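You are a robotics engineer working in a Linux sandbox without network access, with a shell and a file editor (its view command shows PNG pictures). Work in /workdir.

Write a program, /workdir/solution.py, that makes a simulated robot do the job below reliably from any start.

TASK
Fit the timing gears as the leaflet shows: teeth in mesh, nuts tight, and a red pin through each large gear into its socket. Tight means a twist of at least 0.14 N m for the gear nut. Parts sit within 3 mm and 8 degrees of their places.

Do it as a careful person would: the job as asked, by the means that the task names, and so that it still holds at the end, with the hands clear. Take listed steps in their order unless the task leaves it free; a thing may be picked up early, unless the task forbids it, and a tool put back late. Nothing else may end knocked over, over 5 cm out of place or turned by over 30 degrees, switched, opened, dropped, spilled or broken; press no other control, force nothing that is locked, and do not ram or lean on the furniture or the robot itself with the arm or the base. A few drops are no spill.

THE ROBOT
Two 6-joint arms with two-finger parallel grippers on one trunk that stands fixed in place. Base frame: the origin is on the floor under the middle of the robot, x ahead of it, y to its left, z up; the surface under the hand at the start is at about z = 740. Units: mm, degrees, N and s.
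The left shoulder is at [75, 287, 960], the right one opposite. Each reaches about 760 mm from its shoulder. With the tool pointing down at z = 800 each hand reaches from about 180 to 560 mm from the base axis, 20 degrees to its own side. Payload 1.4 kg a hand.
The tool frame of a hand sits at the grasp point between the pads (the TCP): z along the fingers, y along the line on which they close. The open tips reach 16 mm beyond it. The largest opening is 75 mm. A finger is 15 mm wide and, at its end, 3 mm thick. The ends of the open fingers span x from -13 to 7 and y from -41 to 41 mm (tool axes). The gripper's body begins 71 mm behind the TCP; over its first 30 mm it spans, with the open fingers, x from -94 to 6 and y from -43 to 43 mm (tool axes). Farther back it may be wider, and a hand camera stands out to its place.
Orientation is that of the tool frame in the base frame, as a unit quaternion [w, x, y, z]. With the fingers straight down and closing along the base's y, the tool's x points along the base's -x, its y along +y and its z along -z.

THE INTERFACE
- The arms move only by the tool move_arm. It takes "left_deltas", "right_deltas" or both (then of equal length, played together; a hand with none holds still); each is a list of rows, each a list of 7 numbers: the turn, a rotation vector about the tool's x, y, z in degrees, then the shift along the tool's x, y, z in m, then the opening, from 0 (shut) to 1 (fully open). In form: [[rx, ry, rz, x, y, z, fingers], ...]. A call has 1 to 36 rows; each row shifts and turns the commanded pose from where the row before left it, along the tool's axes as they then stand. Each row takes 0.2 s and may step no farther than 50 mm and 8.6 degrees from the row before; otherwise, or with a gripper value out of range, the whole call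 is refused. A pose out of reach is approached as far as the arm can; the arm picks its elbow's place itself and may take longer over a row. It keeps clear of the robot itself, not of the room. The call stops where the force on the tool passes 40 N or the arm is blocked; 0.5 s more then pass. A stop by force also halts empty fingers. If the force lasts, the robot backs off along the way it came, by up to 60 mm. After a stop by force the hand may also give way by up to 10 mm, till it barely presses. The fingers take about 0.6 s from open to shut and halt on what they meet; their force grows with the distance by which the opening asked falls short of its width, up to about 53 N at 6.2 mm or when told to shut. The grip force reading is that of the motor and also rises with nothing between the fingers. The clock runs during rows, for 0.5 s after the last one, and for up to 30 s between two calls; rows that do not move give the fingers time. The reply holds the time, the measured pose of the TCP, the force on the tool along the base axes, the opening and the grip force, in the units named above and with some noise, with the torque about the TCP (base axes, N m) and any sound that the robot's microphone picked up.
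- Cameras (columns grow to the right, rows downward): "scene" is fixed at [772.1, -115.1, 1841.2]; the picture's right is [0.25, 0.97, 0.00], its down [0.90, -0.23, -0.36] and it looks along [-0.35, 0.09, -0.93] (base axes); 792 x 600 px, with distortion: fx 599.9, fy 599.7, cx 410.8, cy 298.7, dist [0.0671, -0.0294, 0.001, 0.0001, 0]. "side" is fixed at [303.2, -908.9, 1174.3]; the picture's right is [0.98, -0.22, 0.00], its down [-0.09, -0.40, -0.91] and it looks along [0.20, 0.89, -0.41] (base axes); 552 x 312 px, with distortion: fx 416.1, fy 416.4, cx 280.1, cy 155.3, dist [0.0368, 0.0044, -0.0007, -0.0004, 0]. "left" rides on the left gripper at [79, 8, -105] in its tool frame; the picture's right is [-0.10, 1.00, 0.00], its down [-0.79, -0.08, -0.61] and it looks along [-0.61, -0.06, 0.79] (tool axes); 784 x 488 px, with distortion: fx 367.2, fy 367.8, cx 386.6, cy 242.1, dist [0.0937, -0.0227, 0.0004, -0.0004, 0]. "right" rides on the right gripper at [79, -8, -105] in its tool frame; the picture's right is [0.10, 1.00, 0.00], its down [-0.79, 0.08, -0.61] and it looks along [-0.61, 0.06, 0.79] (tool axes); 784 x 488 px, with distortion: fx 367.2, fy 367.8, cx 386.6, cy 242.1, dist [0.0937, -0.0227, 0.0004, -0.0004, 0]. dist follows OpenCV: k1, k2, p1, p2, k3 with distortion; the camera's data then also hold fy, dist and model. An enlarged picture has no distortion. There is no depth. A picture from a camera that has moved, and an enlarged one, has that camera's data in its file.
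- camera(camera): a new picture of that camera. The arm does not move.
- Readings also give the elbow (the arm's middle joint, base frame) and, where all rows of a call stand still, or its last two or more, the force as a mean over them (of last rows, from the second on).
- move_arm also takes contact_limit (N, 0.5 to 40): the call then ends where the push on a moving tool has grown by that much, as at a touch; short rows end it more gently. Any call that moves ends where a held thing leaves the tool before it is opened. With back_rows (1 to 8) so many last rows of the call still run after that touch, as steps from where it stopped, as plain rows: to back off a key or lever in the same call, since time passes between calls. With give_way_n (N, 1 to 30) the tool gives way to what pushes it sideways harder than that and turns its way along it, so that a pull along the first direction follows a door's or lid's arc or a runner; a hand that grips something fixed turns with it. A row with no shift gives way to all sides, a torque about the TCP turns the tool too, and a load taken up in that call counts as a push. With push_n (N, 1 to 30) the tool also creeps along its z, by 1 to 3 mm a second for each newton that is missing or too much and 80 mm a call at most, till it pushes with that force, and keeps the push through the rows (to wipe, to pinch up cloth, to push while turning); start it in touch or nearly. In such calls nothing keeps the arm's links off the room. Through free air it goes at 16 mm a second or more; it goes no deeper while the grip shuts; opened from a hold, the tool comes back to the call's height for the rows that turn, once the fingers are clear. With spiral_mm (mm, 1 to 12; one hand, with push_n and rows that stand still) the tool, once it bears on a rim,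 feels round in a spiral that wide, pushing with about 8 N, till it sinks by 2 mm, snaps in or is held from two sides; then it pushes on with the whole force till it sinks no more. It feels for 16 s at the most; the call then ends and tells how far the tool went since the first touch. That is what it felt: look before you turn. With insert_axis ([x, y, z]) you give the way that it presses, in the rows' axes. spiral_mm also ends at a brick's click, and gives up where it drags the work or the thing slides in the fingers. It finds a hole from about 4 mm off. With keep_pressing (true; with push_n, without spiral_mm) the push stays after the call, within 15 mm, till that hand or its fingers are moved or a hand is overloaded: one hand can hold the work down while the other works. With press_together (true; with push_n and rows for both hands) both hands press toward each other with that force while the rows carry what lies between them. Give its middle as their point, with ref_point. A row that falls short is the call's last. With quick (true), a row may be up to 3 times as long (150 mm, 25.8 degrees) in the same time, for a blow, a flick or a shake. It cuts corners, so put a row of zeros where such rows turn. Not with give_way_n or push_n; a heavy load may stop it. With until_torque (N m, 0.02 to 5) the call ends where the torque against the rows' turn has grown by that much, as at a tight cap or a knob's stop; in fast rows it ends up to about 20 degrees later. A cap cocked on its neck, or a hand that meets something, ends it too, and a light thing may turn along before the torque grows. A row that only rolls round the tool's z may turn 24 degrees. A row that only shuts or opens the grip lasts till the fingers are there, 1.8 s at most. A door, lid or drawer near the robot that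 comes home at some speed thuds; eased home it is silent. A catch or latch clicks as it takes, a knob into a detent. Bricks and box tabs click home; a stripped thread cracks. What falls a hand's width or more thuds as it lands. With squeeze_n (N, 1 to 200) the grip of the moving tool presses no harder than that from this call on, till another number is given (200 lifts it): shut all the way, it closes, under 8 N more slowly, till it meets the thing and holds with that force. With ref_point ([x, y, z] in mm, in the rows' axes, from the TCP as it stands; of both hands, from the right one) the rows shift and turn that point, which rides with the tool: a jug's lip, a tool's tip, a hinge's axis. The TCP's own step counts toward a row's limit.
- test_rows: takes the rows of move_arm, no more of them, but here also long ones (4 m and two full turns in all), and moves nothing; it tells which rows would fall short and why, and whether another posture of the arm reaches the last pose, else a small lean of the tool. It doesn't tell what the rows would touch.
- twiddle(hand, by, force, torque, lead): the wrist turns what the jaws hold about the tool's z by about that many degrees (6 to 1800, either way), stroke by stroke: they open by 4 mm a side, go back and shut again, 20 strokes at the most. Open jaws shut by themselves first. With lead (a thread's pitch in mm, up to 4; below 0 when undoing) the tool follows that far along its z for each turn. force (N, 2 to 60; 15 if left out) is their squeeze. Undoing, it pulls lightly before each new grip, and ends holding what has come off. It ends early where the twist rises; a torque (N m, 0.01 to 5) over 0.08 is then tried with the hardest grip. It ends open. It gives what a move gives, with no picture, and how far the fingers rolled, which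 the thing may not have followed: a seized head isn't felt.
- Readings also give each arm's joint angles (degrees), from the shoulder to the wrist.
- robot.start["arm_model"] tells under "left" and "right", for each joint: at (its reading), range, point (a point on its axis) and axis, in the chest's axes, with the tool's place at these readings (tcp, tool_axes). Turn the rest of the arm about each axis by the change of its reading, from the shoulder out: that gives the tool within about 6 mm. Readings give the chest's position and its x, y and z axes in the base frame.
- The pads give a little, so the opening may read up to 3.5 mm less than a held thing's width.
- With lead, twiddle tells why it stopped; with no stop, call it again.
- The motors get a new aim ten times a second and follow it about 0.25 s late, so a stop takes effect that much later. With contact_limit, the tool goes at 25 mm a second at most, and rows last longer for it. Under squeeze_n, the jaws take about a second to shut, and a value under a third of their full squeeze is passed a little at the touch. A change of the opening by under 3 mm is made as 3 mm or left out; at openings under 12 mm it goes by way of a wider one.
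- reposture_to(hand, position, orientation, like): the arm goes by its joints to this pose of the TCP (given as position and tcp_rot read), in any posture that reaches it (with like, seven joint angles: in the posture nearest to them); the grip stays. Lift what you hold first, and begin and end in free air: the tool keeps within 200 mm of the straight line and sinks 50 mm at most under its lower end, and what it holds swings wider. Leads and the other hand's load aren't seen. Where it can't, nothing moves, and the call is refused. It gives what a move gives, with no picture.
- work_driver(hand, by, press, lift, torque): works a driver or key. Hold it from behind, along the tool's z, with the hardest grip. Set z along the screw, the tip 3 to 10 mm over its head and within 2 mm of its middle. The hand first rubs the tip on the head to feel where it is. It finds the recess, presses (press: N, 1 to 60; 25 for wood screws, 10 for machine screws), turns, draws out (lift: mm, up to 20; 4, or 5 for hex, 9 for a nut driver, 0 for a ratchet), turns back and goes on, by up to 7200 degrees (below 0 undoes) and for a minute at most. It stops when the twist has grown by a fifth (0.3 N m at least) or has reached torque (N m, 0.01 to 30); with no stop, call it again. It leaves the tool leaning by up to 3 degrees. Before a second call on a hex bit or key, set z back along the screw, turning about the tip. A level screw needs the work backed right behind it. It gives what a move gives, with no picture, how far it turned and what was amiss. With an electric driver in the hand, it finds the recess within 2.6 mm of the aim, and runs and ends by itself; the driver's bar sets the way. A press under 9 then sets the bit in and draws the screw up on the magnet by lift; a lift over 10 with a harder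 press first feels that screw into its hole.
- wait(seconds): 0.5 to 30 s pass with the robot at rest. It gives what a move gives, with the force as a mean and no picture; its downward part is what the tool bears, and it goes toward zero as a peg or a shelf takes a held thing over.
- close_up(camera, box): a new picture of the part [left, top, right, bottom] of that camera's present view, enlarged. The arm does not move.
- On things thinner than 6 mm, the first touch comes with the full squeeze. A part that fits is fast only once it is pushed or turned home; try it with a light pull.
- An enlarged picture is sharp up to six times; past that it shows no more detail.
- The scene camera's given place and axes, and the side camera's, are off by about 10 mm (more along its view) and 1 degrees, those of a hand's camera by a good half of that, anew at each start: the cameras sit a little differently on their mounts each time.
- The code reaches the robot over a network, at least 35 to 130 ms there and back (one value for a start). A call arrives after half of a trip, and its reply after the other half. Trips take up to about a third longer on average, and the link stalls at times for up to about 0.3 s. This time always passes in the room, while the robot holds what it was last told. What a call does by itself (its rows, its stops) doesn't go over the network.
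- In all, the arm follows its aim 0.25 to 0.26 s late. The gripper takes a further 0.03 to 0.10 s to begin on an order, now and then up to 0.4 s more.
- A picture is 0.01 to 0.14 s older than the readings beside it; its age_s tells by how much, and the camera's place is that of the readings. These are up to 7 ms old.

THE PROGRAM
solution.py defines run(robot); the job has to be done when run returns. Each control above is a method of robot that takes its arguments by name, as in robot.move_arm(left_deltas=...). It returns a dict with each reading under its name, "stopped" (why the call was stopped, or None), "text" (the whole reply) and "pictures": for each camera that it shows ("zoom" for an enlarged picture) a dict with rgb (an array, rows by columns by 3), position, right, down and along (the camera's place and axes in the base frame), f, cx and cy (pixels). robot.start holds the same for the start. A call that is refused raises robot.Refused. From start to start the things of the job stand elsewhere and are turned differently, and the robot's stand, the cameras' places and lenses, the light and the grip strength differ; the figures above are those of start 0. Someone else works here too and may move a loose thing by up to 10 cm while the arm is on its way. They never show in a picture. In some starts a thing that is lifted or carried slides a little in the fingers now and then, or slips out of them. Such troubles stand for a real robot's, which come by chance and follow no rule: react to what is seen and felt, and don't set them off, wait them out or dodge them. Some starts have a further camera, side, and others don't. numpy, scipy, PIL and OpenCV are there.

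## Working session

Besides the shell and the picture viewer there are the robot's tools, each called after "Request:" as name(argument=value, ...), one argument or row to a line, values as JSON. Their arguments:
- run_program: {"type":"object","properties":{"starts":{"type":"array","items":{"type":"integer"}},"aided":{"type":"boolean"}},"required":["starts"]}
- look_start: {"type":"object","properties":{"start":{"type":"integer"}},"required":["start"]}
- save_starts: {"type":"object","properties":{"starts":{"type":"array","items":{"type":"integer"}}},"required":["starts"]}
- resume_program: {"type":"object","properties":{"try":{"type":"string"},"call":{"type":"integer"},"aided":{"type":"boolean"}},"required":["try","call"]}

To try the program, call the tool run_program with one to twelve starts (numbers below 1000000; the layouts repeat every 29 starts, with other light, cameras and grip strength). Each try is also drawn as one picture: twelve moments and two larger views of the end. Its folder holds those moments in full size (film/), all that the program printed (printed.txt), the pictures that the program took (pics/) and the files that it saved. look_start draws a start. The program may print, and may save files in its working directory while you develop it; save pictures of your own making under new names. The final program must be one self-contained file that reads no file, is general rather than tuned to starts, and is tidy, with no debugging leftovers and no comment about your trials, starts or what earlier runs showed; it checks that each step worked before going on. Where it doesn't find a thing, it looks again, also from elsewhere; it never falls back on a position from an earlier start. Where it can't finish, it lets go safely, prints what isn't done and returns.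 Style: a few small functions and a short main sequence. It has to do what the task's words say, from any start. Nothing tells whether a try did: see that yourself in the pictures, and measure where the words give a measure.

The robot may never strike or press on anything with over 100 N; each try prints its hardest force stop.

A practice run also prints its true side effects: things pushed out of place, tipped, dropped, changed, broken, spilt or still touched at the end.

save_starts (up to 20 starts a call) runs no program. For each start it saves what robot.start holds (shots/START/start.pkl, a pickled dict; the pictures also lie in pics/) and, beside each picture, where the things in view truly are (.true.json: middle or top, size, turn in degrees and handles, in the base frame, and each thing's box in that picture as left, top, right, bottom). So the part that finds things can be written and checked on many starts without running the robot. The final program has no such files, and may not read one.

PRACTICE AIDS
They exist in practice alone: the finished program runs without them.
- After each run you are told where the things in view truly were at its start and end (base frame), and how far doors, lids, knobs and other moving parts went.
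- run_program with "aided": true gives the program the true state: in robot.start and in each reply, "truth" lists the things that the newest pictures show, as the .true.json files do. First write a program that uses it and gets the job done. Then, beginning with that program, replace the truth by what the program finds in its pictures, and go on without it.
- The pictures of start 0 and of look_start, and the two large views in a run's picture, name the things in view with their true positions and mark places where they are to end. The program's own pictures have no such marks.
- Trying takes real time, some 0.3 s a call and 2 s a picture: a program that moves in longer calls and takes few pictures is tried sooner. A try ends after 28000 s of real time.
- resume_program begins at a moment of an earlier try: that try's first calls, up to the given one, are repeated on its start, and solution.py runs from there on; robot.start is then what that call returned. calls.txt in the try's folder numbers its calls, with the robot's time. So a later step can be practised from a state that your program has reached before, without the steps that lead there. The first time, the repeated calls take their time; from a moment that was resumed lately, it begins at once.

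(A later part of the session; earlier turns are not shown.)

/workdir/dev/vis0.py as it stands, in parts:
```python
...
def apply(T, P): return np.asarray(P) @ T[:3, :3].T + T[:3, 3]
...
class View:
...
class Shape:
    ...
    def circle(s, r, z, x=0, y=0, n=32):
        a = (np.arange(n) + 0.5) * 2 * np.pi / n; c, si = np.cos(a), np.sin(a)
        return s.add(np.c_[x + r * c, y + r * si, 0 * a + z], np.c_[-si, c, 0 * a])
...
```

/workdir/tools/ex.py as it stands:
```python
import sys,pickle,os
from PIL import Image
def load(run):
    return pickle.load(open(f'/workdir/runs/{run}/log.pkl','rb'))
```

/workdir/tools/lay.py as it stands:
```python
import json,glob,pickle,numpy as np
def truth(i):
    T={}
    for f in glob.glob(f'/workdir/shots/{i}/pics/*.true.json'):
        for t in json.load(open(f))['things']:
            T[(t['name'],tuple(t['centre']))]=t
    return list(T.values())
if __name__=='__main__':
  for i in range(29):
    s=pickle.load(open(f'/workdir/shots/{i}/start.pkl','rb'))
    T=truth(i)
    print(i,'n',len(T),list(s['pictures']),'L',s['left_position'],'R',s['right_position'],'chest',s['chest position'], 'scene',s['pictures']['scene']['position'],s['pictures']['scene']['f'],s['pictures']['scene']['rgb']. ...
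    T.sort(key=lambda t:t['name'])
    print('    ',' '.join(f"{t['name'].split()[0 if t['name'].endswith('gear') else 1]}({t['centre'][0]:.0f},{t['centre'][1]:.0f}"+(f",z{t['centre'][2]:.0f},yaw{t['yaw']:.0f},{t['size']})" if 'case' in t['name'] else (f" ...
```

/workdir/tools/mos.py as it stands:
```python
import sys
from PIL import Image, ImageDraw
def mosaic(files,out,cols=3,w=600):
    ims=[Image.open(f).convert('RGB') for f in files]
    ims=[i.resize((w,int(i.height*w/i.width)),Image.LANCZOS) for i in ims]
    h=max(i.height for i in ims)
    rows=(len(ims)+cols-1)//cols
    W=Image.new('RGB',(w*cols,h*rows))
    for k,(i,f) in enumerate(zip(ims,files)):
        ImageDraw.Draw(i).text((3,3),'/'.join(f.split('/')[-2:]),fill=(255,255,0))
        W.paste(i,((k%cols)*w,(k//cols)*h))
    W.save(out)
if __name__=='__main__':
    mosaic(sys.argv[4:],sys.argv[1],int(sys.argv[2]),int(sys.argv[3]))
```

View /workdir/pics/a.png

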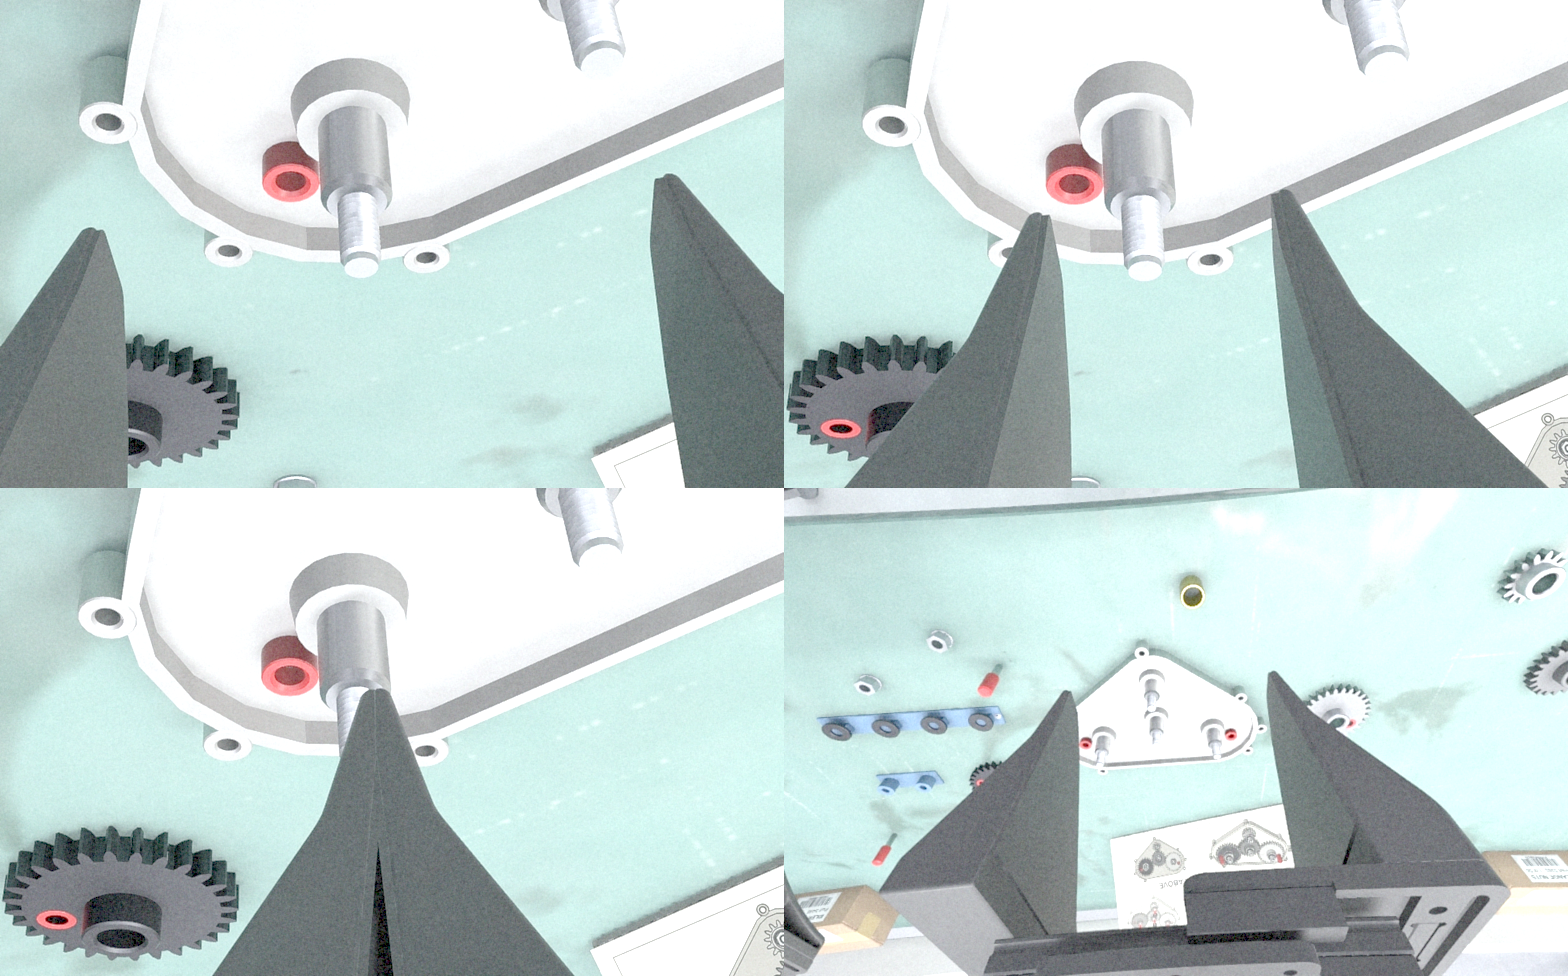

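```bash
cd /workdir && grep '^J' runs/008_start0/printed.txt | awk '{ $1=""; print }' | sed 's/cmd.*meas//' | sed 's/\] \[.*/]/' | head -100
```

```text
 0 0.2  [ 0.24 0.02 -0.34 0.73 0.06 0.26]
 0 0.2  [ 0.36 0.03 -0.03 -0.15 0.19 0.1 ]
 0 0.2  [ 0.44 -0.01 0.05 -0.2 0.08 0.09]
 0 0.2  [ 0.72 -0.06 0.12 -0.25 0.14 0.11]
 0 0.2  [ 0.89 0.06 -0.05 -0.07 0.13 0.05]
 0 -0.2  [ 0.82 0.09 -0.06 -0.09 0.13 0.1 ]
 0 -0.2  [ 0.63 -0.03 0.09 -0.23 0.11 0.02]
 0 -0.2  [ 0.56 -0.04 0.1 -0.24 0.08 -0.04]
 0 -0.2  [ 0.32 -0.06 0.15 -0.26 0.06 0.08]
 0 -0.2  [ 0.13 -0.07 0.19 -0.27 0.11 -0.11]
 0 -0.2  [-0.03 -0.05 0.2 -0.31 0.07 -0.15]
 0 -0.2  [-0.12 0.05 0.02 -0.1 0.08 0.12]
 0 -0.2  [-0.37 0.04 0.05 -0.21 0.15 -0.03]
 0 1.5  [ 0.58 0. 0.13 -0.23 -0.04 0. ]
 0 -1.5  [-0.41 -0.11 0.28 -0.4 0.18 0.04]
 0 0.6  [-0.15 0.06 -0.04 -0.05 0.07 0.09]
 1 0.2  [-0.23 0.09 0.15 -0.4 -0.04 0.04]
 1 0.2  [-0.13 -0.01 0.41 -0.66 0.12 0.1 ]
 1 0.2  [-0.13 -0.03 0.44 -0.67 0.13 0.11]
 1 0.2  [-0.14 0.61 0.16 -0.19 0.17 0.11]
 1 0.2  [-0.14 0.6 0.18 -0.3 0.19 0.11]
 1 -0.2  [-0.14 0.55 0.28 -0.35 0.19 0.11]
 1 -0.2  [-0.17 0.61 0.17 0.02 0.11 0.09]
 1 -0.2  [-0.11 0.45 0.58 -0.56 0.16 -0.11]
 1 -0.2  [-0.15 0.51 0.41 -0.22 0.12 -0.01]
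 1 -0.2  [-0.13 0.39 0.15 -0.11 0.06 -0. ]
 1 -0.2  [-0.07 0.27 -0.01 0.04 0. 0.08]
 1 -0.2  [-0.13 0.21 0.04 0.04 -0.02 0.02]
 1 -0.2  [-0.06 -0.1 -0.14 -0.03 0.13 0.04]
 1 1.5  [-0.18 0.51 -0.16 0.06 -0.06 -0.02]
 1 -1.5  [-0.04 0.27 -0.1 0.05 0.15 0.08]
 1 0.6  [-0.05 0.29 0. 0.03 0.12 0.08]
 2 0.2  [-0.04 0.2 0.13 -0.11 0.14 0.07]
 2 0.2  [-0.02 0.24 0.18 -0.1 0.11 -0.01]
 2 0.2  [0.01 0.29 0.33 0.19 0.13 0.04]
 2 0.2  [-0.05 0.24 0.32 0.25 0.13 0.1 ]
 2 0.2  [-0.03 0.16 1.17 -0.3 0.07 0.02]
 2 -0.2  [-0.07 0.18 1.16 -0.31 0.05 -0.03]
 2 -0.2  [0.01 0.26 0.66 0.01 0.11 0.05]
 2 -0.2  [-0.04 0.07 0.68 -0.32 0.08 -0.02]
 2 -0.2  [-0.05 0.26 0.14 0.15 0.07 0.08]
 2 -0.2  [-0.02 0.18 -0. 0.04 0.13 -0.01]
 2 -0.2  [-0.01 0.3 -0.42 0.34 0.14 -0. ]
 2 -0.2  [-0.05 0.24 -0.34 0.18 0.04 -0.02]
 2 -0.2  [-0.05 0.33 -1. 0.5 0.1 0.05]
 2 1.5  [-0.01 0.21 0.78 0.04 0.07 0.03]
 2 -1.5  [-0.09 0.25 -0.43 -0.01 -0.02 0.03]
 2 0.6  [-0.04 0.08 0.05 -0.28 0.11 0.09]
 3 0.2  [-0.09 0.19 -0.27 0.62 0.05 0.05]
 3 0.2  [-0.09 0.17 -0.31 0.68 0.05 0.05]
 3 0.2  [-0.11 0.24 -0.23 0.66 0.01 -0.05]
 3 0.2  [-0.04 0.12 0.02 0.43 0.07 0.12]
 3 0.2  [-0.09 0.28 -0.23 1.21 -0. -0.03]
 3 -0.2  [-0.13 0.19 -0.41 1.22 -0.07 -0.06]
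 3 -0.2  [-0.07 0.13 -0.24 0.67 0.06 0.09]
 3 -0.2  [ 0.02 0.13 -0.22 0.66 0.18 0.02]
 3 -0.2  [-0.13 0.21 -0.28 0.4 0.09 0. ]
 3 -0.2  [-0.16 0.24 -0.23 0.32 0.08 -0.03]
 3 -0.2  [ 0.01 0.12 -0. -0.16 0.08 0. ]
 3 -0.2  [ 0.02 0.14 0.01 -0.19 0.09 0.02]
 3 -0.2  [ 0.01 0.21 -0.15 -0.21 0.11 0. ]
 3 1.5  [ 0.03 0.22 -0.06 0.74 0. 0.09]
 3 -1.5  [-0.06 0.07 0.31 -0.79 0.04 0.05]
 3 0.6  [ 0.01 0.1 0.35 -0.25 0.03 0.04]
 4 0.2  [-0.09 0.13 0.19 -0.14 0.02 0.05]
 4 0.2  [-0.16 0.07 0.22 -0.02 0.33 -0.07]
 4 0.2  [-0.11 0.1 -0.05 0.21 0.34 -0.03]
 4 0.2  [-0.12 0.12 -0.08 0.22 0.34 -0.03]
 4 0.2  [-0.08 0.07 -0.01 -0.07 0.65 -0.05]
 4 -0.2  [-0.08 0.07 0.02 -0.12 0.67 0.06]
 4 -0.2  [ 0.03 0.08 -0.04 -0.06 0.69 0.05]
 4 -0.2  [-0. 0.12 -0.03 -0.1 0.67 0.02]
 4 -0.2  [-0.22 0.17 -0.09 -0.06 0.27 -0.01]
 4 -0.2  [-0.05 0.07 0.02 -0.07 0.3 0.04]
 4 -0.2  [-0.02 0.02 0.29 -0.33 0.09 0.11]
 4 -0.2  [ 0. 0.09 0.18 -0.21 -0.03 0.15]
 4 -0.2  [ 0.02 0.13 0.05 -0.06 -0.29 0.11]
 4 1.5  [ 0.03 0.14 0.01 -0.29 0.71 0.03]
 4 -1.5  [-0.02 0.1 0.03 -0.01 -0.3 0.07]
 4 0.6  [-0.23 0.12 -0.01 0. -0.36 -0.02]
 5 0.2  [-0.07 0.11 -0.06 0.07 -0.32 0.02]
 5 0.2  [-0.06 0.13 -0.07 0.07 -0.15 0.33]
 5 0.2  [-0.06 0.13 -0.07 0.07 -0.15 0.33]
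 5 0.2  [-0.03 0.17 -0.25 0.22 -0.06 0.83]
 5 0.2  [-0.02 0.15 -0.28 0.23 -0.18 0.75]
 5 -0.2  [-0.02 0.15 -0.29 0.25 -0.18 0.75]
 5 -0.2  [-0.02 0.15 -0.29 0.25 -0.18 0.75]
 5 -0.2  [-0.06 0.07 -0.13 0.04 -0.28 0.73]
 5 -0.2  [ 0.02 0.12 -0.21 0.11 -0.1 0.41]
 5 -0.2  [ 0.06 0.14 -0.26 0.16 0.04 0.54]
 5 -0.2  [ 0.09 0.07 -0.03 0.01 0.04 0.46]
 5 -0.2  [-0.03 0.16 -0.13 0.03 -0.05 0.12]
 5 -0.2  [ 0.05 0.19 -0.17 0.08 0.14 -0.19]
 5 1.5  [-0.01 0.16 -0.14 0.03 0.06 0.72]
 5 -1.5  [-0.07 0.14 -0.13 0.12 0.21 -0.33]
 5 0.6  [-0.06 0.09 -0.09 0.07 -0.01 -0.28]
```

```bash
cd /workdir && cat runs/008_start0/pics/139_zoom.json; echo; cat tools/ba1.py | head -20; python3 - <<'E'
import sys; sys.path[:0]=['tools','dev']
from ex import *; from vis0 import *
import numpy as np, cv2, os
print(os.path.exists('/tmp/ba2.pkl'))
s,L=load('007_start0')
A,Ms=pickle.load(open('/tmp/ba2.pkl','rb')); print(A)
for i,M in Ms: print(i,L[i][1],L[i][2]['camera'],inv(M)[:3,3].round(0))
E
```

```text
{"position": [339.8, 295.0, 914.2], "right": [0.1398, 0.9899, 0.0249], "down": [0.6044, -0.1052, 0.7898], "along": [0.7843, -0.0953, -0.6129], "f": 1003.6, "cx": 383.4, "cy": 350.2, "age_s": 0.036}
import sys; sys.path[:0]=['/workdir/tools','/workdir/dev']
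from ex import *; from vis0 import *; from mos import mosaic
from scipy.optimize import least_squares
s,L=load('007_start0')
A0=dict(cx=-55.5,gx=26.16,gy=71.89,sx=35.4,sy=97.3,sx2=35.4,sy2=97.3,zf=6,rb0=16.5,rb1=15,zb=15,rs=9,zs0=39,rs1=7.5,zs1=41,rt=5,rtip=4.2,rso=8,zso=14,rsi=5.5,rl=7,zl=18,rli=3)
for k,(x,y) in enumerate([(-96,-8),(-26.4,105),(26.3,135),(65.6,121.3),(87.5,-84),(49,-131),(-10.7,-121.5)]): A0['lx%d'%k]=x;A0['ly%d'%k]=y
def case(a):
    S=Shape()
    for x,y in [(0,0),(a['cx'],0),(a['gx'],a['gy']),(a['gx'],-a['gy'])]:
        S.lathe([(a['rb0'],a['zf']),(a['rb1'],a['zb']),(a['rs'],a['zb']),(a['rs'],a['zs0']),(a['rs1'],a['zs1']),(a['rt'],a['zs1']),(a['rt'],60),(a['rtip'],60),(a['rtip'],62)],x,y,skip=(5,6,7))
    for x,y in [(a['sx'],a['sy']),(a['sx2'],-a['sy2'])]:
        S.lathe([(a['rso'],a['zf']),(a['rso'],a['zso'])],x,y,4.5).circle(a['rsi'],a['zso'],x,y)
    for k in range(7):
        x,y=a['lx%d'%k],a['ly%d'%k]
        S.circle(a['rl'],a['zl'],x,y).circle(a['rli'],a['zl']-0.8,x,y)
    return S
if __name__=='__main__':
    S=case(A0); T=pose(p=[483,52,740]); out=[]; fs=[]
    for i,l in enumerate(L):
        if l[0]!='close_up' or l[1] not in ('v','fixed'): continue
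True
{'cx': np.float64(-55.647043871217875), 'gx': np.float64(26.145380186581946), 'gy': 71.89, 'sx': np.float64(36.90196928988669), 'sy': np.float64(96.53117974368364), 'sx2': np.float64(34.05924315841969), 'sy2': np.float64(97.58315023604433), 'zf': np.float64(8.149410359510833), 'rb0': np.float64(15.898391978868112), 'rb1': np.float64(14.416500337685864), 'zb': np.float64(17.608362092053415), 'rs': np.float64(8.878829088222771), 'zs0': np.float64(40.15862478018109), 'rs1': np.float64(7.474237495557596), 'zs1': np.float64(42.08680070610142), 'rt': np.float64(4.894958433769611), 'rtip': np.float64(3.951190133157527), 'rso': np.float64(7.812159144274957), 'zso': np.float64(16.259357567561782), 'rsi': np.float64(4.119918161658985), 'rl': np.float64(7.002746009354035), 'zl': np.float64(17.085448300873995), 'rli': np.float64(3.115580668413703), 'lx0': np.float64(-96.97213833424964), 'ly0': np.float64(-6.842445169832039), 'lx1': np.float64(-25.72372380855012), 'ly1': np.float64(105.24352098958666), 'lx2': np.float64(26.982627913680442), 'ly2': np.float64(134.6799889191137), 'lx3': np.float64(65.86497163119068), 'ly3': np.float64(120.45678359840342), 'lx4': np.float64(86.99821826295975), 'ly4': np.float64(-84.87031085786707), 'lx5': np.float64(47.640672452256624), 'ly5': np.float64(-130.9223048567693), 'lx6': np.float64(-12.059563056461153), 'ly6': np.float64(-120.89177487914662)}
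18 v left [-162.   36.  251.]
21 v left [-119.   89.  251.]
24 v left [-148.  -28.  248.]
27 v left [-102.  -56.  250.]
30 v left [-81.  98. 255.]
33 v left [-154.   62.  189.]
36 v left [-151.   72.  139.]
39 v left [-183.  101.  221.]
42 v left [-150.   29.  222.]
45 v left [-209.   59.  307.]
48 v left [-162.   37.  252.]
51 v left [-172.   52.  194.]
54 v left [-125.   59.  173.]
57 v left [-163.   37.  250.]
61 v right [ -62. -110.  238.]
64 v right [-128.  -83.  229.]
67 v right [-152.  -35.  229.]
70 v right [  5. -34. 249.]
73 v right [-31. -84. 171.]
76 v right [-28. -60. 112.]
79 v right [ -12. -121.  211.]
82 v right [ -70. -114.  180.]
85 v right [ -66. -106.  177.]
90 fixed scene [ 283. -150. 1108.]
91 fixed side [-175. -952.  437.]
```

```bash
cd /workdir && cp /tmp/ba2.pkl tools/ba2.pkl && python3 - <<'E'
import sys; sys.path[:0]=['tools','dev']
from ex import *; from vis0 import *
import numpy as np, cv2, os
s,L=load('007_start0')
A,Ms=pickle.load(open('/tmp/ba2.pkl','rb')); Ms=dict(Ms)
k=4
gy,gx=np.meshgrid(np.arange(150,-150,-1/k),np.arange(105,-110,-1/k))
out=[]
for i in (90,27):
    v=View(L[i][3]['pictures']['zoom']); P=np.stack([gx,gy,0*gx+16],-1)
    uv=v.pix(apply(Ms[i],P)).astype(np.float32); im=cv2.remap(v.rgb,uv[...,0],uv[...,1],cv2.INTER_CUBIC)
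    im=np.clip((im/255.)**1.5*300,0,255).astype(np.uint8)
    for y in range(-140,141,20):
        cv2.putText(im,str(y),(int((150-y)*k)-10,12),0,0.4,(255,255,0))
        for x in range(-100,101,20): cv2.circle(im,(int((150-y)*k),int((105-x)*k)),2,(255,0,255),-1)
    for x in range(-100,101,20): cv2.putText(im,str(x),(0,int((105-x)*k)+4),0,0.4,(255,255,0))
    out.append(im)
Image.fromarray(np.vstack(out)).save('pics/a.png')
E
```

```text
(no output)
```

View /workdir/pics/a.png

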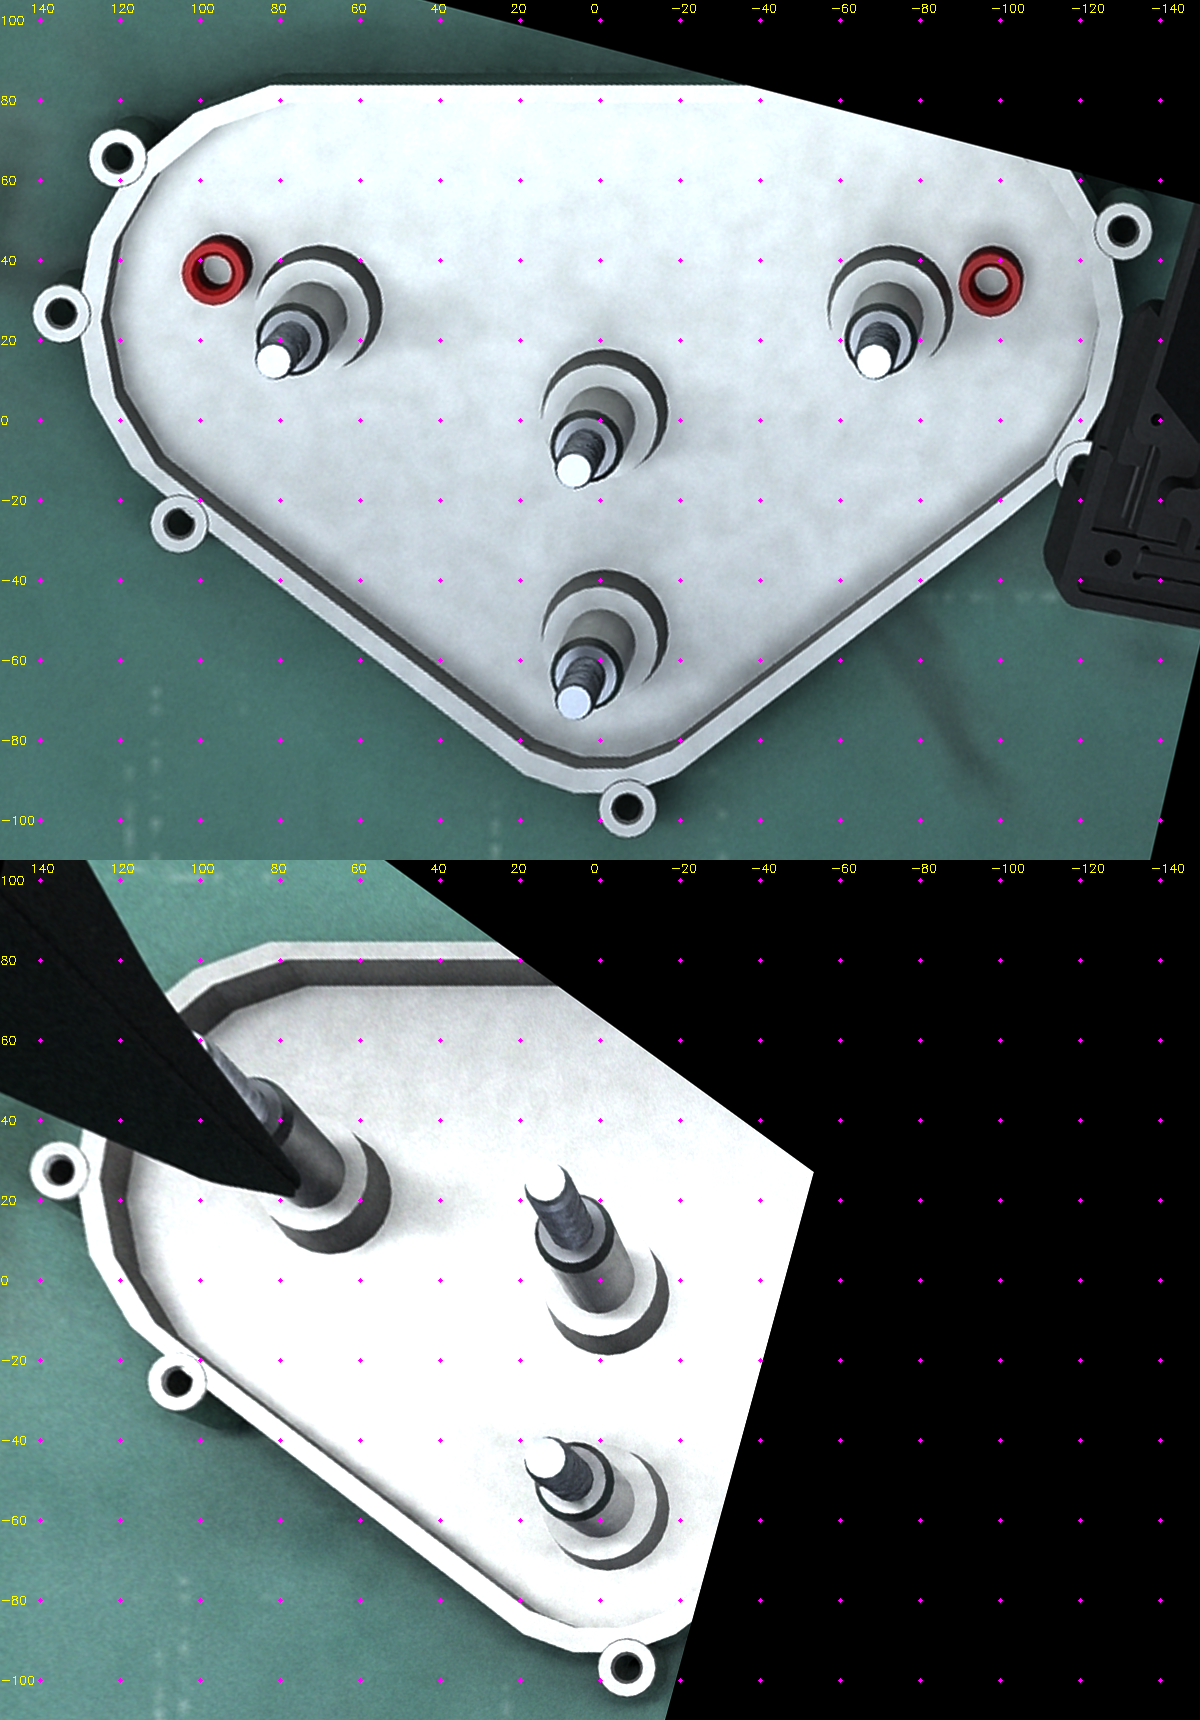

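```bash
mkdir -p /workdir/src && cd /workdir/src && cat > a_geom.py <<'E'
import itertools

import cv2
import numpy as np
from scipy.linalg import block_diag
from scipy.spatial.transform import Rotation

# Lengths are in mm and angles in degrees. The world frame is the base frame, raised to the table top.
TABLE = 740.0
X, Y, Z = np.eye(3)
inv, norm = np.linalg.inv, np.linalg.norm


# ---------------------------------------------------------------- geometry

def rot(axis, angle=1.0):
    return cv2.Rodrigues(np.radians(angle) * np.asarray(axis, float))[0]


def pose(R=np.eye(3), p=(0, 0, 0)):
    T = np.eye(4)
    T[:3, :3], T[:3, 3] = R, p
    return T


def shift(p):
    return pose(p=p)


def upright(p, yaw=0.0):
    return pose(rot(Z, yaw), p)


def nudge(v):
    """The motion with shift v[:3] and rotation vector v[3:]."""
    return pose(rot(v[3:]), v[:3])


def twist(T):
    """The inverse of nudge."""
    return np.r_[T[:3, 3], np.degrees(cv2.Rodrigues(T[:3, :3].copy())[0].ravel())]


def apply(T, points):
    return np.asarray(points) @ T[:3, :3].T + T[:3, 3]


def polar(r, angle, z=0.0):
    a = np.radians(angle)
    return np.stack(np.broadcast_arrays(r * np.cos(a), r * np.sin(a), z), -1)


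def bearing(v):
    return np.degrees(np.arctan2(v[1], v[0]))


def wrap(angle, period=360.0):
    return (angle + period / 2) % period - period / 2


def tilt_of(T):
    return np.degrees(np.arccos(np.clip(T[2, 2], -1, 1)))


def slope(function, x):
    """How the pose function(x) moves, in its own frame, with each element of x."""
    back = inv(function(x))
    return np.stack([twist(back @ function(x + 0.02 * e)) / 0.02 for e in np.eye(len(x))], 1)
E
cat > b_shape.py <<'E'


# ---------------------------------------------------------------- shapes

class Shape:
    """The edges of a thing, and the upright rings (x, y, inner r, outer r, low z, high z) that it fills."""

    def __init__(self):
        self.points, self.tangents = np.zeros((0, 3)), np.zeros((0, 3))
        self.walls, self.rings = np.zeros((0, 6)), np.zeros((0, 6))

    def add(self, points, tangents):
        self.points, self.tangents = np.vstack([self.points, points]), np.vstack([self.tangents, tangents])
        return self

    def circle(self, r, z, at=(0, 0), count=32):
        angles = (np.arange(count) + 0.5) * 360 / count
        return self.add(polar(r, angles, z) + [*at, 0], polar(1, angles + 90))

    def path(self, corners, spacing):
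        corners = np.asarray(corners, float)
        for a, b in zip(corners, corners[1:]):
            count = max(1, round(norm(b - a) / spacing))
            steps = (np.arange(count)[:, None] + 0.5) / count
            self.add(a + steps * (b - a), np.tile((b - a) / norm(b - a), (count, 1)))
        return self

    def solid(self, inner, outer, low, high, at=(0, 0)):
        self.rings = np.vstack([self.rings, [*at, inner or -1, outer, low, high]])
        return self

    def lathe(self, profile, bore=0, at=(0, 0), smooth=()):
        """A turned body; its (r, z) profile has a sharp edge at each corner that is not listed as smooth."""
        for k, (r, z) in enumerate(profile):
            if k not in smooth:
                self.circle(r, z, at)
        for (r0, z0), (r1, z1) in zip(profile, profile[1:]):
            if z1 > z0:
                self.solid(bore, min(r0, r1), z0, z1, at)
            if z1 > z0 + 3:
                self.walls = np.vstack([self.walls, [*at, r0, z0, r1, z1]])
        return self

    def include(self, other, p):
        x, y, z = p
        self.walls = np.vstack([self.walls, other.walls + [x, y, 0, z, 0, z]])
        self.rings = np.vstack([self.rings, other.rings + [x, y, 0, 0, z, z]])
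        return self.add(other.points + p, other.tangents)

    def edges(self, eye):
        """The sharp edges, and the outlines that the round walls show to this eye."""
        points, tangents = [self.points], [self.tangents]
        steps = np.arange(1, 7)[:, None] / 7
        for x, y, r0, z0, r1, z1 in self.walls:
            ray = eye[:2] - (x, y)
            level = r0 + (r1 - r0) * (eye[2] - z0) / (z1 - z0)
            half = np.degrees(np.arccos(np.clip(level / norm(ray), -1, 1)))
            for angle in (bearing(ray) - half, bearing(ray) + half):
                low, high = polar(r0, angle, z0), polar(r1, angle, z1)
                points.append(low + steps * (high - low) + [x, y, 0])
                tangents.append(np.tile((high - low) / norm(high - low), (6, 1)))
        return np.vstack(points), np.vstack(tangents)


def hidden(points, eye, rings, slack=0.15):
    """Which of the points the rings hide from the eye."""
    x, y, inner, outer, low, high = rings.T
    ray = eye - points
    rise = np.where(abs(ray[:, 2:]) < 1e-6, 1e-6, ray[:, 2:])
    a, b = (np.clip((z - points[:, 2:]) / rise, 0, 1) for z in (low + slack, high - slack))
    enter, leave = np.minimum(a, b), np.maximum(a, b)
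    px, py, dx, dy = points[:, :1] - x, points[:, 1:2] - y, ray[:, :1], ray[:, 1:2]
    nearest = np.clip(-(px * dx + py * dy) / (dx * dx + dy * dy + 1e-9), enter, leave)
    r0, r1, r2 = (np.hypot(px + t * dx, py + t * dy) for t in (nearest, enter, leave))
    return ((leave > enter) & (r0 < outer - slack) & (np.maximum(r1, r2) > inner + slack)).any(1)
E
cat > d_vision.py <<'E'


# ---------------------------------------------------------------- vision

class View:
    """An enlarged picture, in which shapes are fitted to the edges. M is a thing's pose in the camera's frame."""

    def __init__(self, picture):
        self.rgb, self.f = np.asarray(picture['rgb']), picture['f']
        self.centre = np.array([picture['cx'], picture['cy']])
        self.size = np.array(self.rgb.shape[1::-1])
        axes = Rotation.from_matrix(np.array([picture[k] for k in ('right', 'down', 'along')]).T)
        self.given = pose(axes.as_matrix(), np.array(picture['position']) - TABLE * Z)
        self.covered = np.zeros(self.rgb.shape[:2], np.uint8)
        self.cache = {}

    def pixels(self, points):
        return points[..., :2] / np.maximum(points[..., 2:], 5) * self.f + self.centre

    def cover(self, points, margin=1.0):
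        """Leaves out what lies behind the hull of these points."""
        hull = cv2.convexHull(np.round(self.pixels(points)).astype(np.int32))
        cv2.fillConvexPoly(self.covered, hull, 1)
        cv2.polylines(self.covered, [hull], True, 1, 3 + int(2 * margin * self.f / max(points[:, 2].mean(), 100)))

    def shows(self, points):
        uv = self.pixels(points)
        inside = (uv > 4).all(-1) & (uv < self.size - 5).all(-1) & (points[..., 2] > 20)
        u, v = np.moveaxis(np.clip(uv, 0, self.size - 1).astype(int), -1, 0)
        return inside & (self.covered[v, u] == 0)

    def colours(self, points):
        u, v = self.pixels(points[self.shows(points)]).round().astype(int).T
        return cv2.blur(self.rgb, (3, 3))[v, u].astype(float)

    def gradients(self, shrink, blur):
        if (shrink, blur) not in self.cache:
            small = cv2.resize(self.rgb, None, fx=1 / shrink, fy=1 / shrink, interpolation=cv2.INTER_AREA)
            tone = cv2.GaussianBlur(16 * np.sqrt(small.astype(np.float32) + 8), (0, 0), blur)
            self.cache[shrink, blur] = cv2.Sobel(tone, -1, 1, 0) / 8, cv2.Sobel(tone, -1, 0, 1) / 8
        return self.cache[shrink, blur]

    def grain(self, shrink):
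        """The direction of the edges as a doubled angle (cosine, sine), fading where they are faint."""
        if shrink not in self.cache:
            gx, gy = self.gradients(shrink, 0.7)
            power = (gx * gx + gy * gy).sum(2) + 30
            self.cache[shrink] = np.dstack([(gx * gx - gy * gy).sum(2) / power, 2 * (gx * gy).sum(2) / power])
        return self.cache[shrink]

    def outline(self, shape, M, screen=None):
        """The visible edge points of a shape, with their normals in the picture."""
        eye = inv(M)[:3, 3]
        points, tangents = shape.edges(eye)
        keep = self.shows(apply(M, points))
        keep[keep] = ~hidden(points[keep], eye, shape.rings)
        if screen:
            keep[keep] = ~screen(points[keep])
        seen = apply(M, points[keep])
        along = self.pixels(seen + 0.1 * tangents[keep] @ M[:3, :3].T) - self.pixels(seen)
        return points[keep], along[:, ::-1] * [1, -1] / (norm(along, axis=1, keepdims=True) + 1e-9)

    def motion(self, M, points):
        """The pixels of the points, and how they move with a nudge of the thing."""
        uv = self.pixels(apply(M, points))
        return uv, np.stack([self.pixels(apply(M @ nudge(0.01 * e), points)) - uv for e in np.eye(6)], -1) / 0.01

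    def nearest_edges(self, uv, normals, reach):
        """For each point: how far along its normal the picture has an edge, and how clear that is."""
        steps = np.arange(-np.ceil(reach) - 1, np.ceil(reach) + 1.1, 0.5)
        at = (uv[:, None] + steps[:, None] * normals[:, None]).astype(np.float32)
        gx, gy = (cv2.remap(g, at, None, cv2.INTER_CUBIC) for g in self.gradients(1, 1.0 if reach < 5 else 1.6))
        nx, ny = normals[:, None, :1], normals[:, None, 1:]
        edge = norm(gx * nx + gy * ny, axis=-1) - norm(gx * ny - gy * nx, axis=-1)
        before, middle, after = edge[:, :-2], edge[:, 1:-1], edge[:, 2:]
        peaks = np.where((middle >= before) & (middle > after) & (middle > 1), middle, 0)
        best = (np.sqrt(peaks) * np.exp(-1.4 * (steps[1:-1] / reach) ** 2)).argmax(1)
        a, b, c, peak = (values[np.arange(len(uv)), best] for values in (before, middle, after, peaks))
        fraction = np.clip(0.25 * (a - c) / np.minimum(a - 2 * b + c, -1e-6), -0.5, 0.5)
        return steps[best + 1] + fraction, np.minimum(peak / 6, 1)

    def search(self, shape, M, spread, screen):
        """A rough search within the covariance spread: (score, pose, step in pixels)."""
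        points, normals = self.outline(shape, M, screen)
        if len(points) < 20:
            return -1.0, M, 1
        every = len(points) // 300 + 1
        points, normals = points[::every], normals[::every]
        uv, moves = self.motion(M, points)
        modes = moves @ np.linalg.cholesky(spread)
        reach = 3 * norm(modes.mean(0), 2) + 4
        bends = modes - modes.mean(0)
        _, sizes, ways = np.linalg.svd(bends.reshape(-1, 6) / np.sqrt(len(uv)), full_matrices=False)
        step = int(np.clip(max(reach / 24, sizes[0] / 4, self.f / norm(M[:3, 3]) / 2.5) + 0.5, 1, 8))
        half = int(min(reach / step, 40))
        pad = half + 30
        padded = np.pad(self.grain(step), ((pad, pad), (pad, pad), (0, 0)))
        windows = np.lib.stride_tricks.sliding_window_view(padded, (2 * half + 1,) * 2, (0, 1))
        wanted = np.c_[normals[:, 0] ** 2 - normals[:, 1] ** 2, 2 * normals.prod(1)].astype(np.float32) / len(uv)
        offsets = np.stack(np.meshgrid(*[np.arange(-half, half + 1) * step] * 2), -1)
        penalty = 0.04 * (offsets ** 2).sum(-1) / reach ** 2
        counts = [min(int(2.5 * size / (1.2 * step) + 0.5), 7) for size in sizes[:2]]
        best = -1.0, uv
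        for amounts in itertools.product(*[np.arange(-n, n + 1) * 2.5 / (n + 0.5) for n in counts]):
            bent = uv + bends @ (amounts @ ways[:2])
            u, v = np.clip(np.round((bent + 0.5) / step - 0.5).astype(int) + 30, 0, np.array(windows.shape[1::-1]) - 1).T
            scores = np.tensordot(wanted, windows[v, u], 2) - penalty - 0.004 * np.dot(amounts, amounts)
            if scores.max() > best[0]:
                best = scores.max(), bent + offsets.reshape(-1, 2)[scores.argmax()]
        found = M
        for _ in range(2):
            uv, moves = self.motion(found, points)
            moves = moves.reshape(-1, 6) / (3 * step)
            pull = moves.T @ (best[1] - uv).ravel() / (3 * step) - inv(spread) @ twist(inv(M) @ found)
            found = found @ nudge(np.linalg.solve(moves.T @ moves + inv(spread), pull))
        return best[0], found, step

    def fit(self, shape, M, spread, screen=None):
        """The pose near M at which the shape lies best on the edges: (score, pose, information matrix)."""
        score, found, step = self.search(shape, M, spread, screen)
        for k, reach in enumerate([2 * step + 2, 2 * step + 1, step + 2, step + 1.5, 2, 2]):
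            if k % 3 == 0:
                points, normals = self.outline(shape, found, screen)
            if score < 0 or len(points) < 20:
                return 0.0, M, np.zeros((6, 6))
            uv, moves = self.motion(found, points)
            gaps, clear = self.nearest_edges(uv, normals, reach)
            moves, change = (moves * normals[..., None]).sum(1), np.zeros(6)
            home = inv(spread) @ twist(inv(M) @ found)
            for _ in range(5):
                weights = clear / (1 + ((gaps - moves @ change) / (0.3 * reach)) ** 2)
                information = moves.T @ (moves * weights[:, None])
                change = np.linalg.solve(information + inv(spread), moves.T @ (weights * gaps) - home)
            found = found @ nudge(change)
        return np.mean(clear * (abs(gaps - moves @ change) < 0.9)), found, information
E
cat > ../tools/lib.py <<'E'
import sys,glob,pickle,json,os,time
from PIL import Image
sys.path[:0]=['/workdir/tools']
from mos import mosaic
from lay import truth
def source(upto='z'):
    return ''.join(open(f).read() for f in sorted(glob.glob('/workdir/src/*.py')) if os.path.basename(f)[0]<=upto)
open('/tmp/src_all.py','w').write(source(os.environ.get('UPTO','z')))
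exec(compile(open('/tmp/src_all.py').read(),'/tmp/src_all.py','exec'))
np.set_printoptions(suppress=True,linewidth=200,precision=2)
def load(run): return pickle.load(open(f'/workdir/runs/{run}/log.pkl','rb'))
def undist(p):
    K=np.array([[p['f'],0,p['cx']],[0,p['fy'],p['cy']],[0,0,1]]); K2=K.copy(); K2[1,1]=p['f']
    return {**p,'rgb':cv2.undistort(p['rgb'],K,np.array(p['dist']),None,K2)}
def draw(view,uv,col=(0,255,0),k=2,im=None,gam=0.7):
    if im is None: im=cv2.resize(((view.rgb/255.)**gam*255).astype(np.uint8),None,fx=k,fy=k,interpolation=cv2.INTER_CUBIC)
    for u in uv: cv2.circle(im,tuple(int(round(a)) for a in ((u+0.5)*k-0.5)*16),16,col,-1,cv2.LINE_AA,4)
    return im
def overlay(view,shape,M,**k):
    P,n=view.outline(shape,M); return draw(view,view.pixels(apply(M,P)),**k)
def sheet(ims,cols,w,out='/workdir/pics/a.png'):
    ims=[cv2.resize(i,(w,int(i.shape[0]*w/i.shape[1])),interpolation=cv2.INTER_AREA) for i in ims]; h=max(i.shape[0] for i in ims)
    W=np.zeros((h*((len(ims)+cols-1)//cols),w*cols,3),np.uint8)
    for k,i in enumerate(ims): W[k//cols*h:k//cols*h+i.shape[0],k%cols*w:k%cols*w+w]=i
    Image.fromarray(W).save(out)
E
cat > ../tools/fin2.py <<'E'
from lib import *
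from scipy.optimize import least_squares
def quat(q): return Rotation.from_quat([*q[1:],q[0]]).as_matrix()
A0=dict(xa=5.5,xb=-6,ya=0,xc=-30,yc=0,te=2.5,xf=6.5,tf=6.5,zf=-6,xg=7,tg=15,za=16)
def fingers(a,w):
    S=Shape()
    for s in (1,-1):
        f=lambda x,t,z:(x,s*(w/2+t),z)
        for p,q,n in [(f(a['xc'],a['yc'],-8),f(a['xb']-1,a['ya'],15),12),(f(a['xb']+1,a['ya'],16),f(a['xa']-1,a['ya'],16),6),(f(a['xa'],0.4,a['za']),f(a['xa'],2,a['za']),3),(f(a['xa'],a['te'],15),f(a['xf'],a['tf'],a['zf']),12),(f(a['xf'],a['tf'],a['zf']),f(a['xg'],a['tg'],-26),12)]:
            p,q=np.array(p),np.array(q); t=(np.arange(n)[:,None]+.5)/n
            S.add(p+t*(q-p),np.tile((q-p)/norm(q-p),(n,1)))
    return S
cams=[]
def mount(s,h): return inv(pose(quat(s[h+'_tcp_rot']),np.array(s[h+'_position'])-TABLE*Z))@View(s['pictures'][h]).given
s,L=load('006_start0')
cams.append([inv(mount(s,'left')),[(View(L[k][3]['pictures']['zoom']),L[k-1][3]['left_width']) for k in (76,78,80,82)],'left'])
for i in range(29):
    s=pickle.load(open(f'/workdir/shots/{i}/start.pkl','rb'))
    for h in('left','right'):
        v=View(undist(s['pictures'][h])); cams.append([inv(mount(s,h)),[(v,75.)],h])
print({h:np.mean([np.r_[inv(c[0])[:3,3],Rotation.from_matrix(inv(c[0])[:3,:3]).as_euler('ZYX',degrees=True)] for c in cams if c[2]==h],0) for h in('left','right')})
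A=dict(A0); keys=list(A)
for c in cams:
    M=c[0]; G=slope(lambda x:nudge(x)@M,np.zeros(6)); c.append(G@np.diag([3.5**2]*3+[.45**2]*3)@G.T)
    sc,F,_=c[1][0][0].fit(fingers(A,75),M,c[3]); c+= [F,sc]
print(np.round([c[5] for c in cams],2))
cams=[c for k,c in enumerate(cams) if c[5]>0.4 or k==0]
for reach in [8,8,6,6,4,4,3,3,2,2,2,2]:
    H=np.eye(len(keys))/4; g=np.zeros(len(keys)); st=[]
    for ci,c in enumerate(cams):
        M0,views,h,S,M=c[:5]; Hpp=inv(S).copy(); gp=-inv(S)@twist(inv(M0)@M); Hps=np.zeros((6,len(keys))); ok=[]
        for v,w in views:
            sh=fingers(A,w); P=sh.points; uv,J=v.motion(M,P); t=v.pixels(apply(M,P+.1*sh.tangents))-uv; n=t[:,::-1]*[1,-1]/norm(t,axis=1,keepdims=True)
            d,cl=v.nearest_edges(uv,n,reach if ci==0 else max(2,reach/2)); W=cl/(1+(d/(.4*reach))**2)*v.shows(apply(M,P))*4
            Jp=(J*n[...,None]).sum(1); Js=np.stack([((v.pixels(apply(M,fingers({**A,k:A[k]+.01},w).points))-uv)*n).sum(1)/.01 for k in keys],1)
            Hpp+=Jp.T@(Jp*W[:,None]); Hps+=Jp.T@(Js*W[:,None]); gp+=Jp.T@(W*d); H+=Js.T@(Js*W[:,None]); g+=Js.T@(W*d); ok.append(np.mean(cl*(abs(d)<.9)))
        K=inv(Hpp); H-=Hps.T@K@Hps; g-=Hps.T@K@gp; st.append((K,Hps,gp,np.mean(ok)))
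    x=np.linalg.solve(H,g)
    for k,dx in zip(keys,x): A[k]+=dx
    for c,(K,Hps,gp,_) in zip(cams,st): c[4]=c[4]@nudge(K@(gp-Hps@x))
print({k:round(float(v),2) for k,v in A.items()}); print(np.round([s[-1] for s in st],2))
E_=np.array([twist(c[0]@inv(c[4])) for c in cams]); print(E_[0],E_.mean(0),E_.std(0),abs(E_).max(0))
E_=np.array([inv(c[4])[:3,3]-inv(c[0])[:3,3] for c in cams]); print(E_[0],E_.mean(0),E_.std(0),abs(E_).max(0))
c=cams[0]; sheet([overlay(v,fingers(A,w),c[4]) for v,w in c[1]],2,1000)
E
cd ../tools && time python3 fin2.py
```

```text
{'left': array([  79.18,    7.59, -104.93,   95.59,    0.01,  -37.73]), 'right': array([  79.09,   -7.79, -105.13,   84.41,    0.  ,  -37.74])}
[0.41 0.49 0.42 0.51 0.53 0.53 0.56 0.5  0.53 0.49 0.51 0.52 0.38 0.51 0.39 0.37 0.48 0.5  0.6  0.48 0.45 0.56 0.57 0.5  0.45 0.37 0.53 0.47 0.47 0.52 0.4  0.54 0.31 0.47 0.54 0.43 0.37 0.47 0.55
 0.47 0.52 0.49 0.39 0.63 0.52 0.29 0.48 0.48 0.36 0.37 0.48 0.52 0.52 0.5  0.53 0.57 0.58 0.58 0.49]
{'xa': 5.07, 'xb': -6.31, 'ya': 0.01, 'xc': -26.97, 'yc': 0.33, 'te': 2.95, 'xf': 5.08, 'tf': 7.57, 'zf': -10.97, 'xg': 5.25, 'tg': 13.63, 'za': 16.08}
[0.76 0.94 1.   0.98 0.98 0.91 0.99 0.94 0.96 1.   1.   1.   0.96 0.99 0.98 1.   0.98 0.98 0.98 1.   0.94 0.98 0.92 0.99 0.99 1.   1.   0.99 0.94 0.62 0.91 0.97 0.95 0.96 0.96 0.98 1.   0.94 0.97
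 0.98 1.   1.   0.99 0.99 0.95 1.   0.98 1.  ]
[-1.9   1.23  0.9  -0.66  0.69  0.62] [-0.1  -0.16  0.3   0.    0.07 -0.03] [3.54 3.71 6.03 0.32 0.3  0.36] [ 6.48 11.45 14.78  0.66  0.75  1.37]
[-1.34 -2.03 -0.05] [ 0.01 -0.12  0.34] [5.18 3.49 4.86] [15.07  6.81 10.77]
real	0m11.573s
user	0m16.982s
sys	0m1.473s
```

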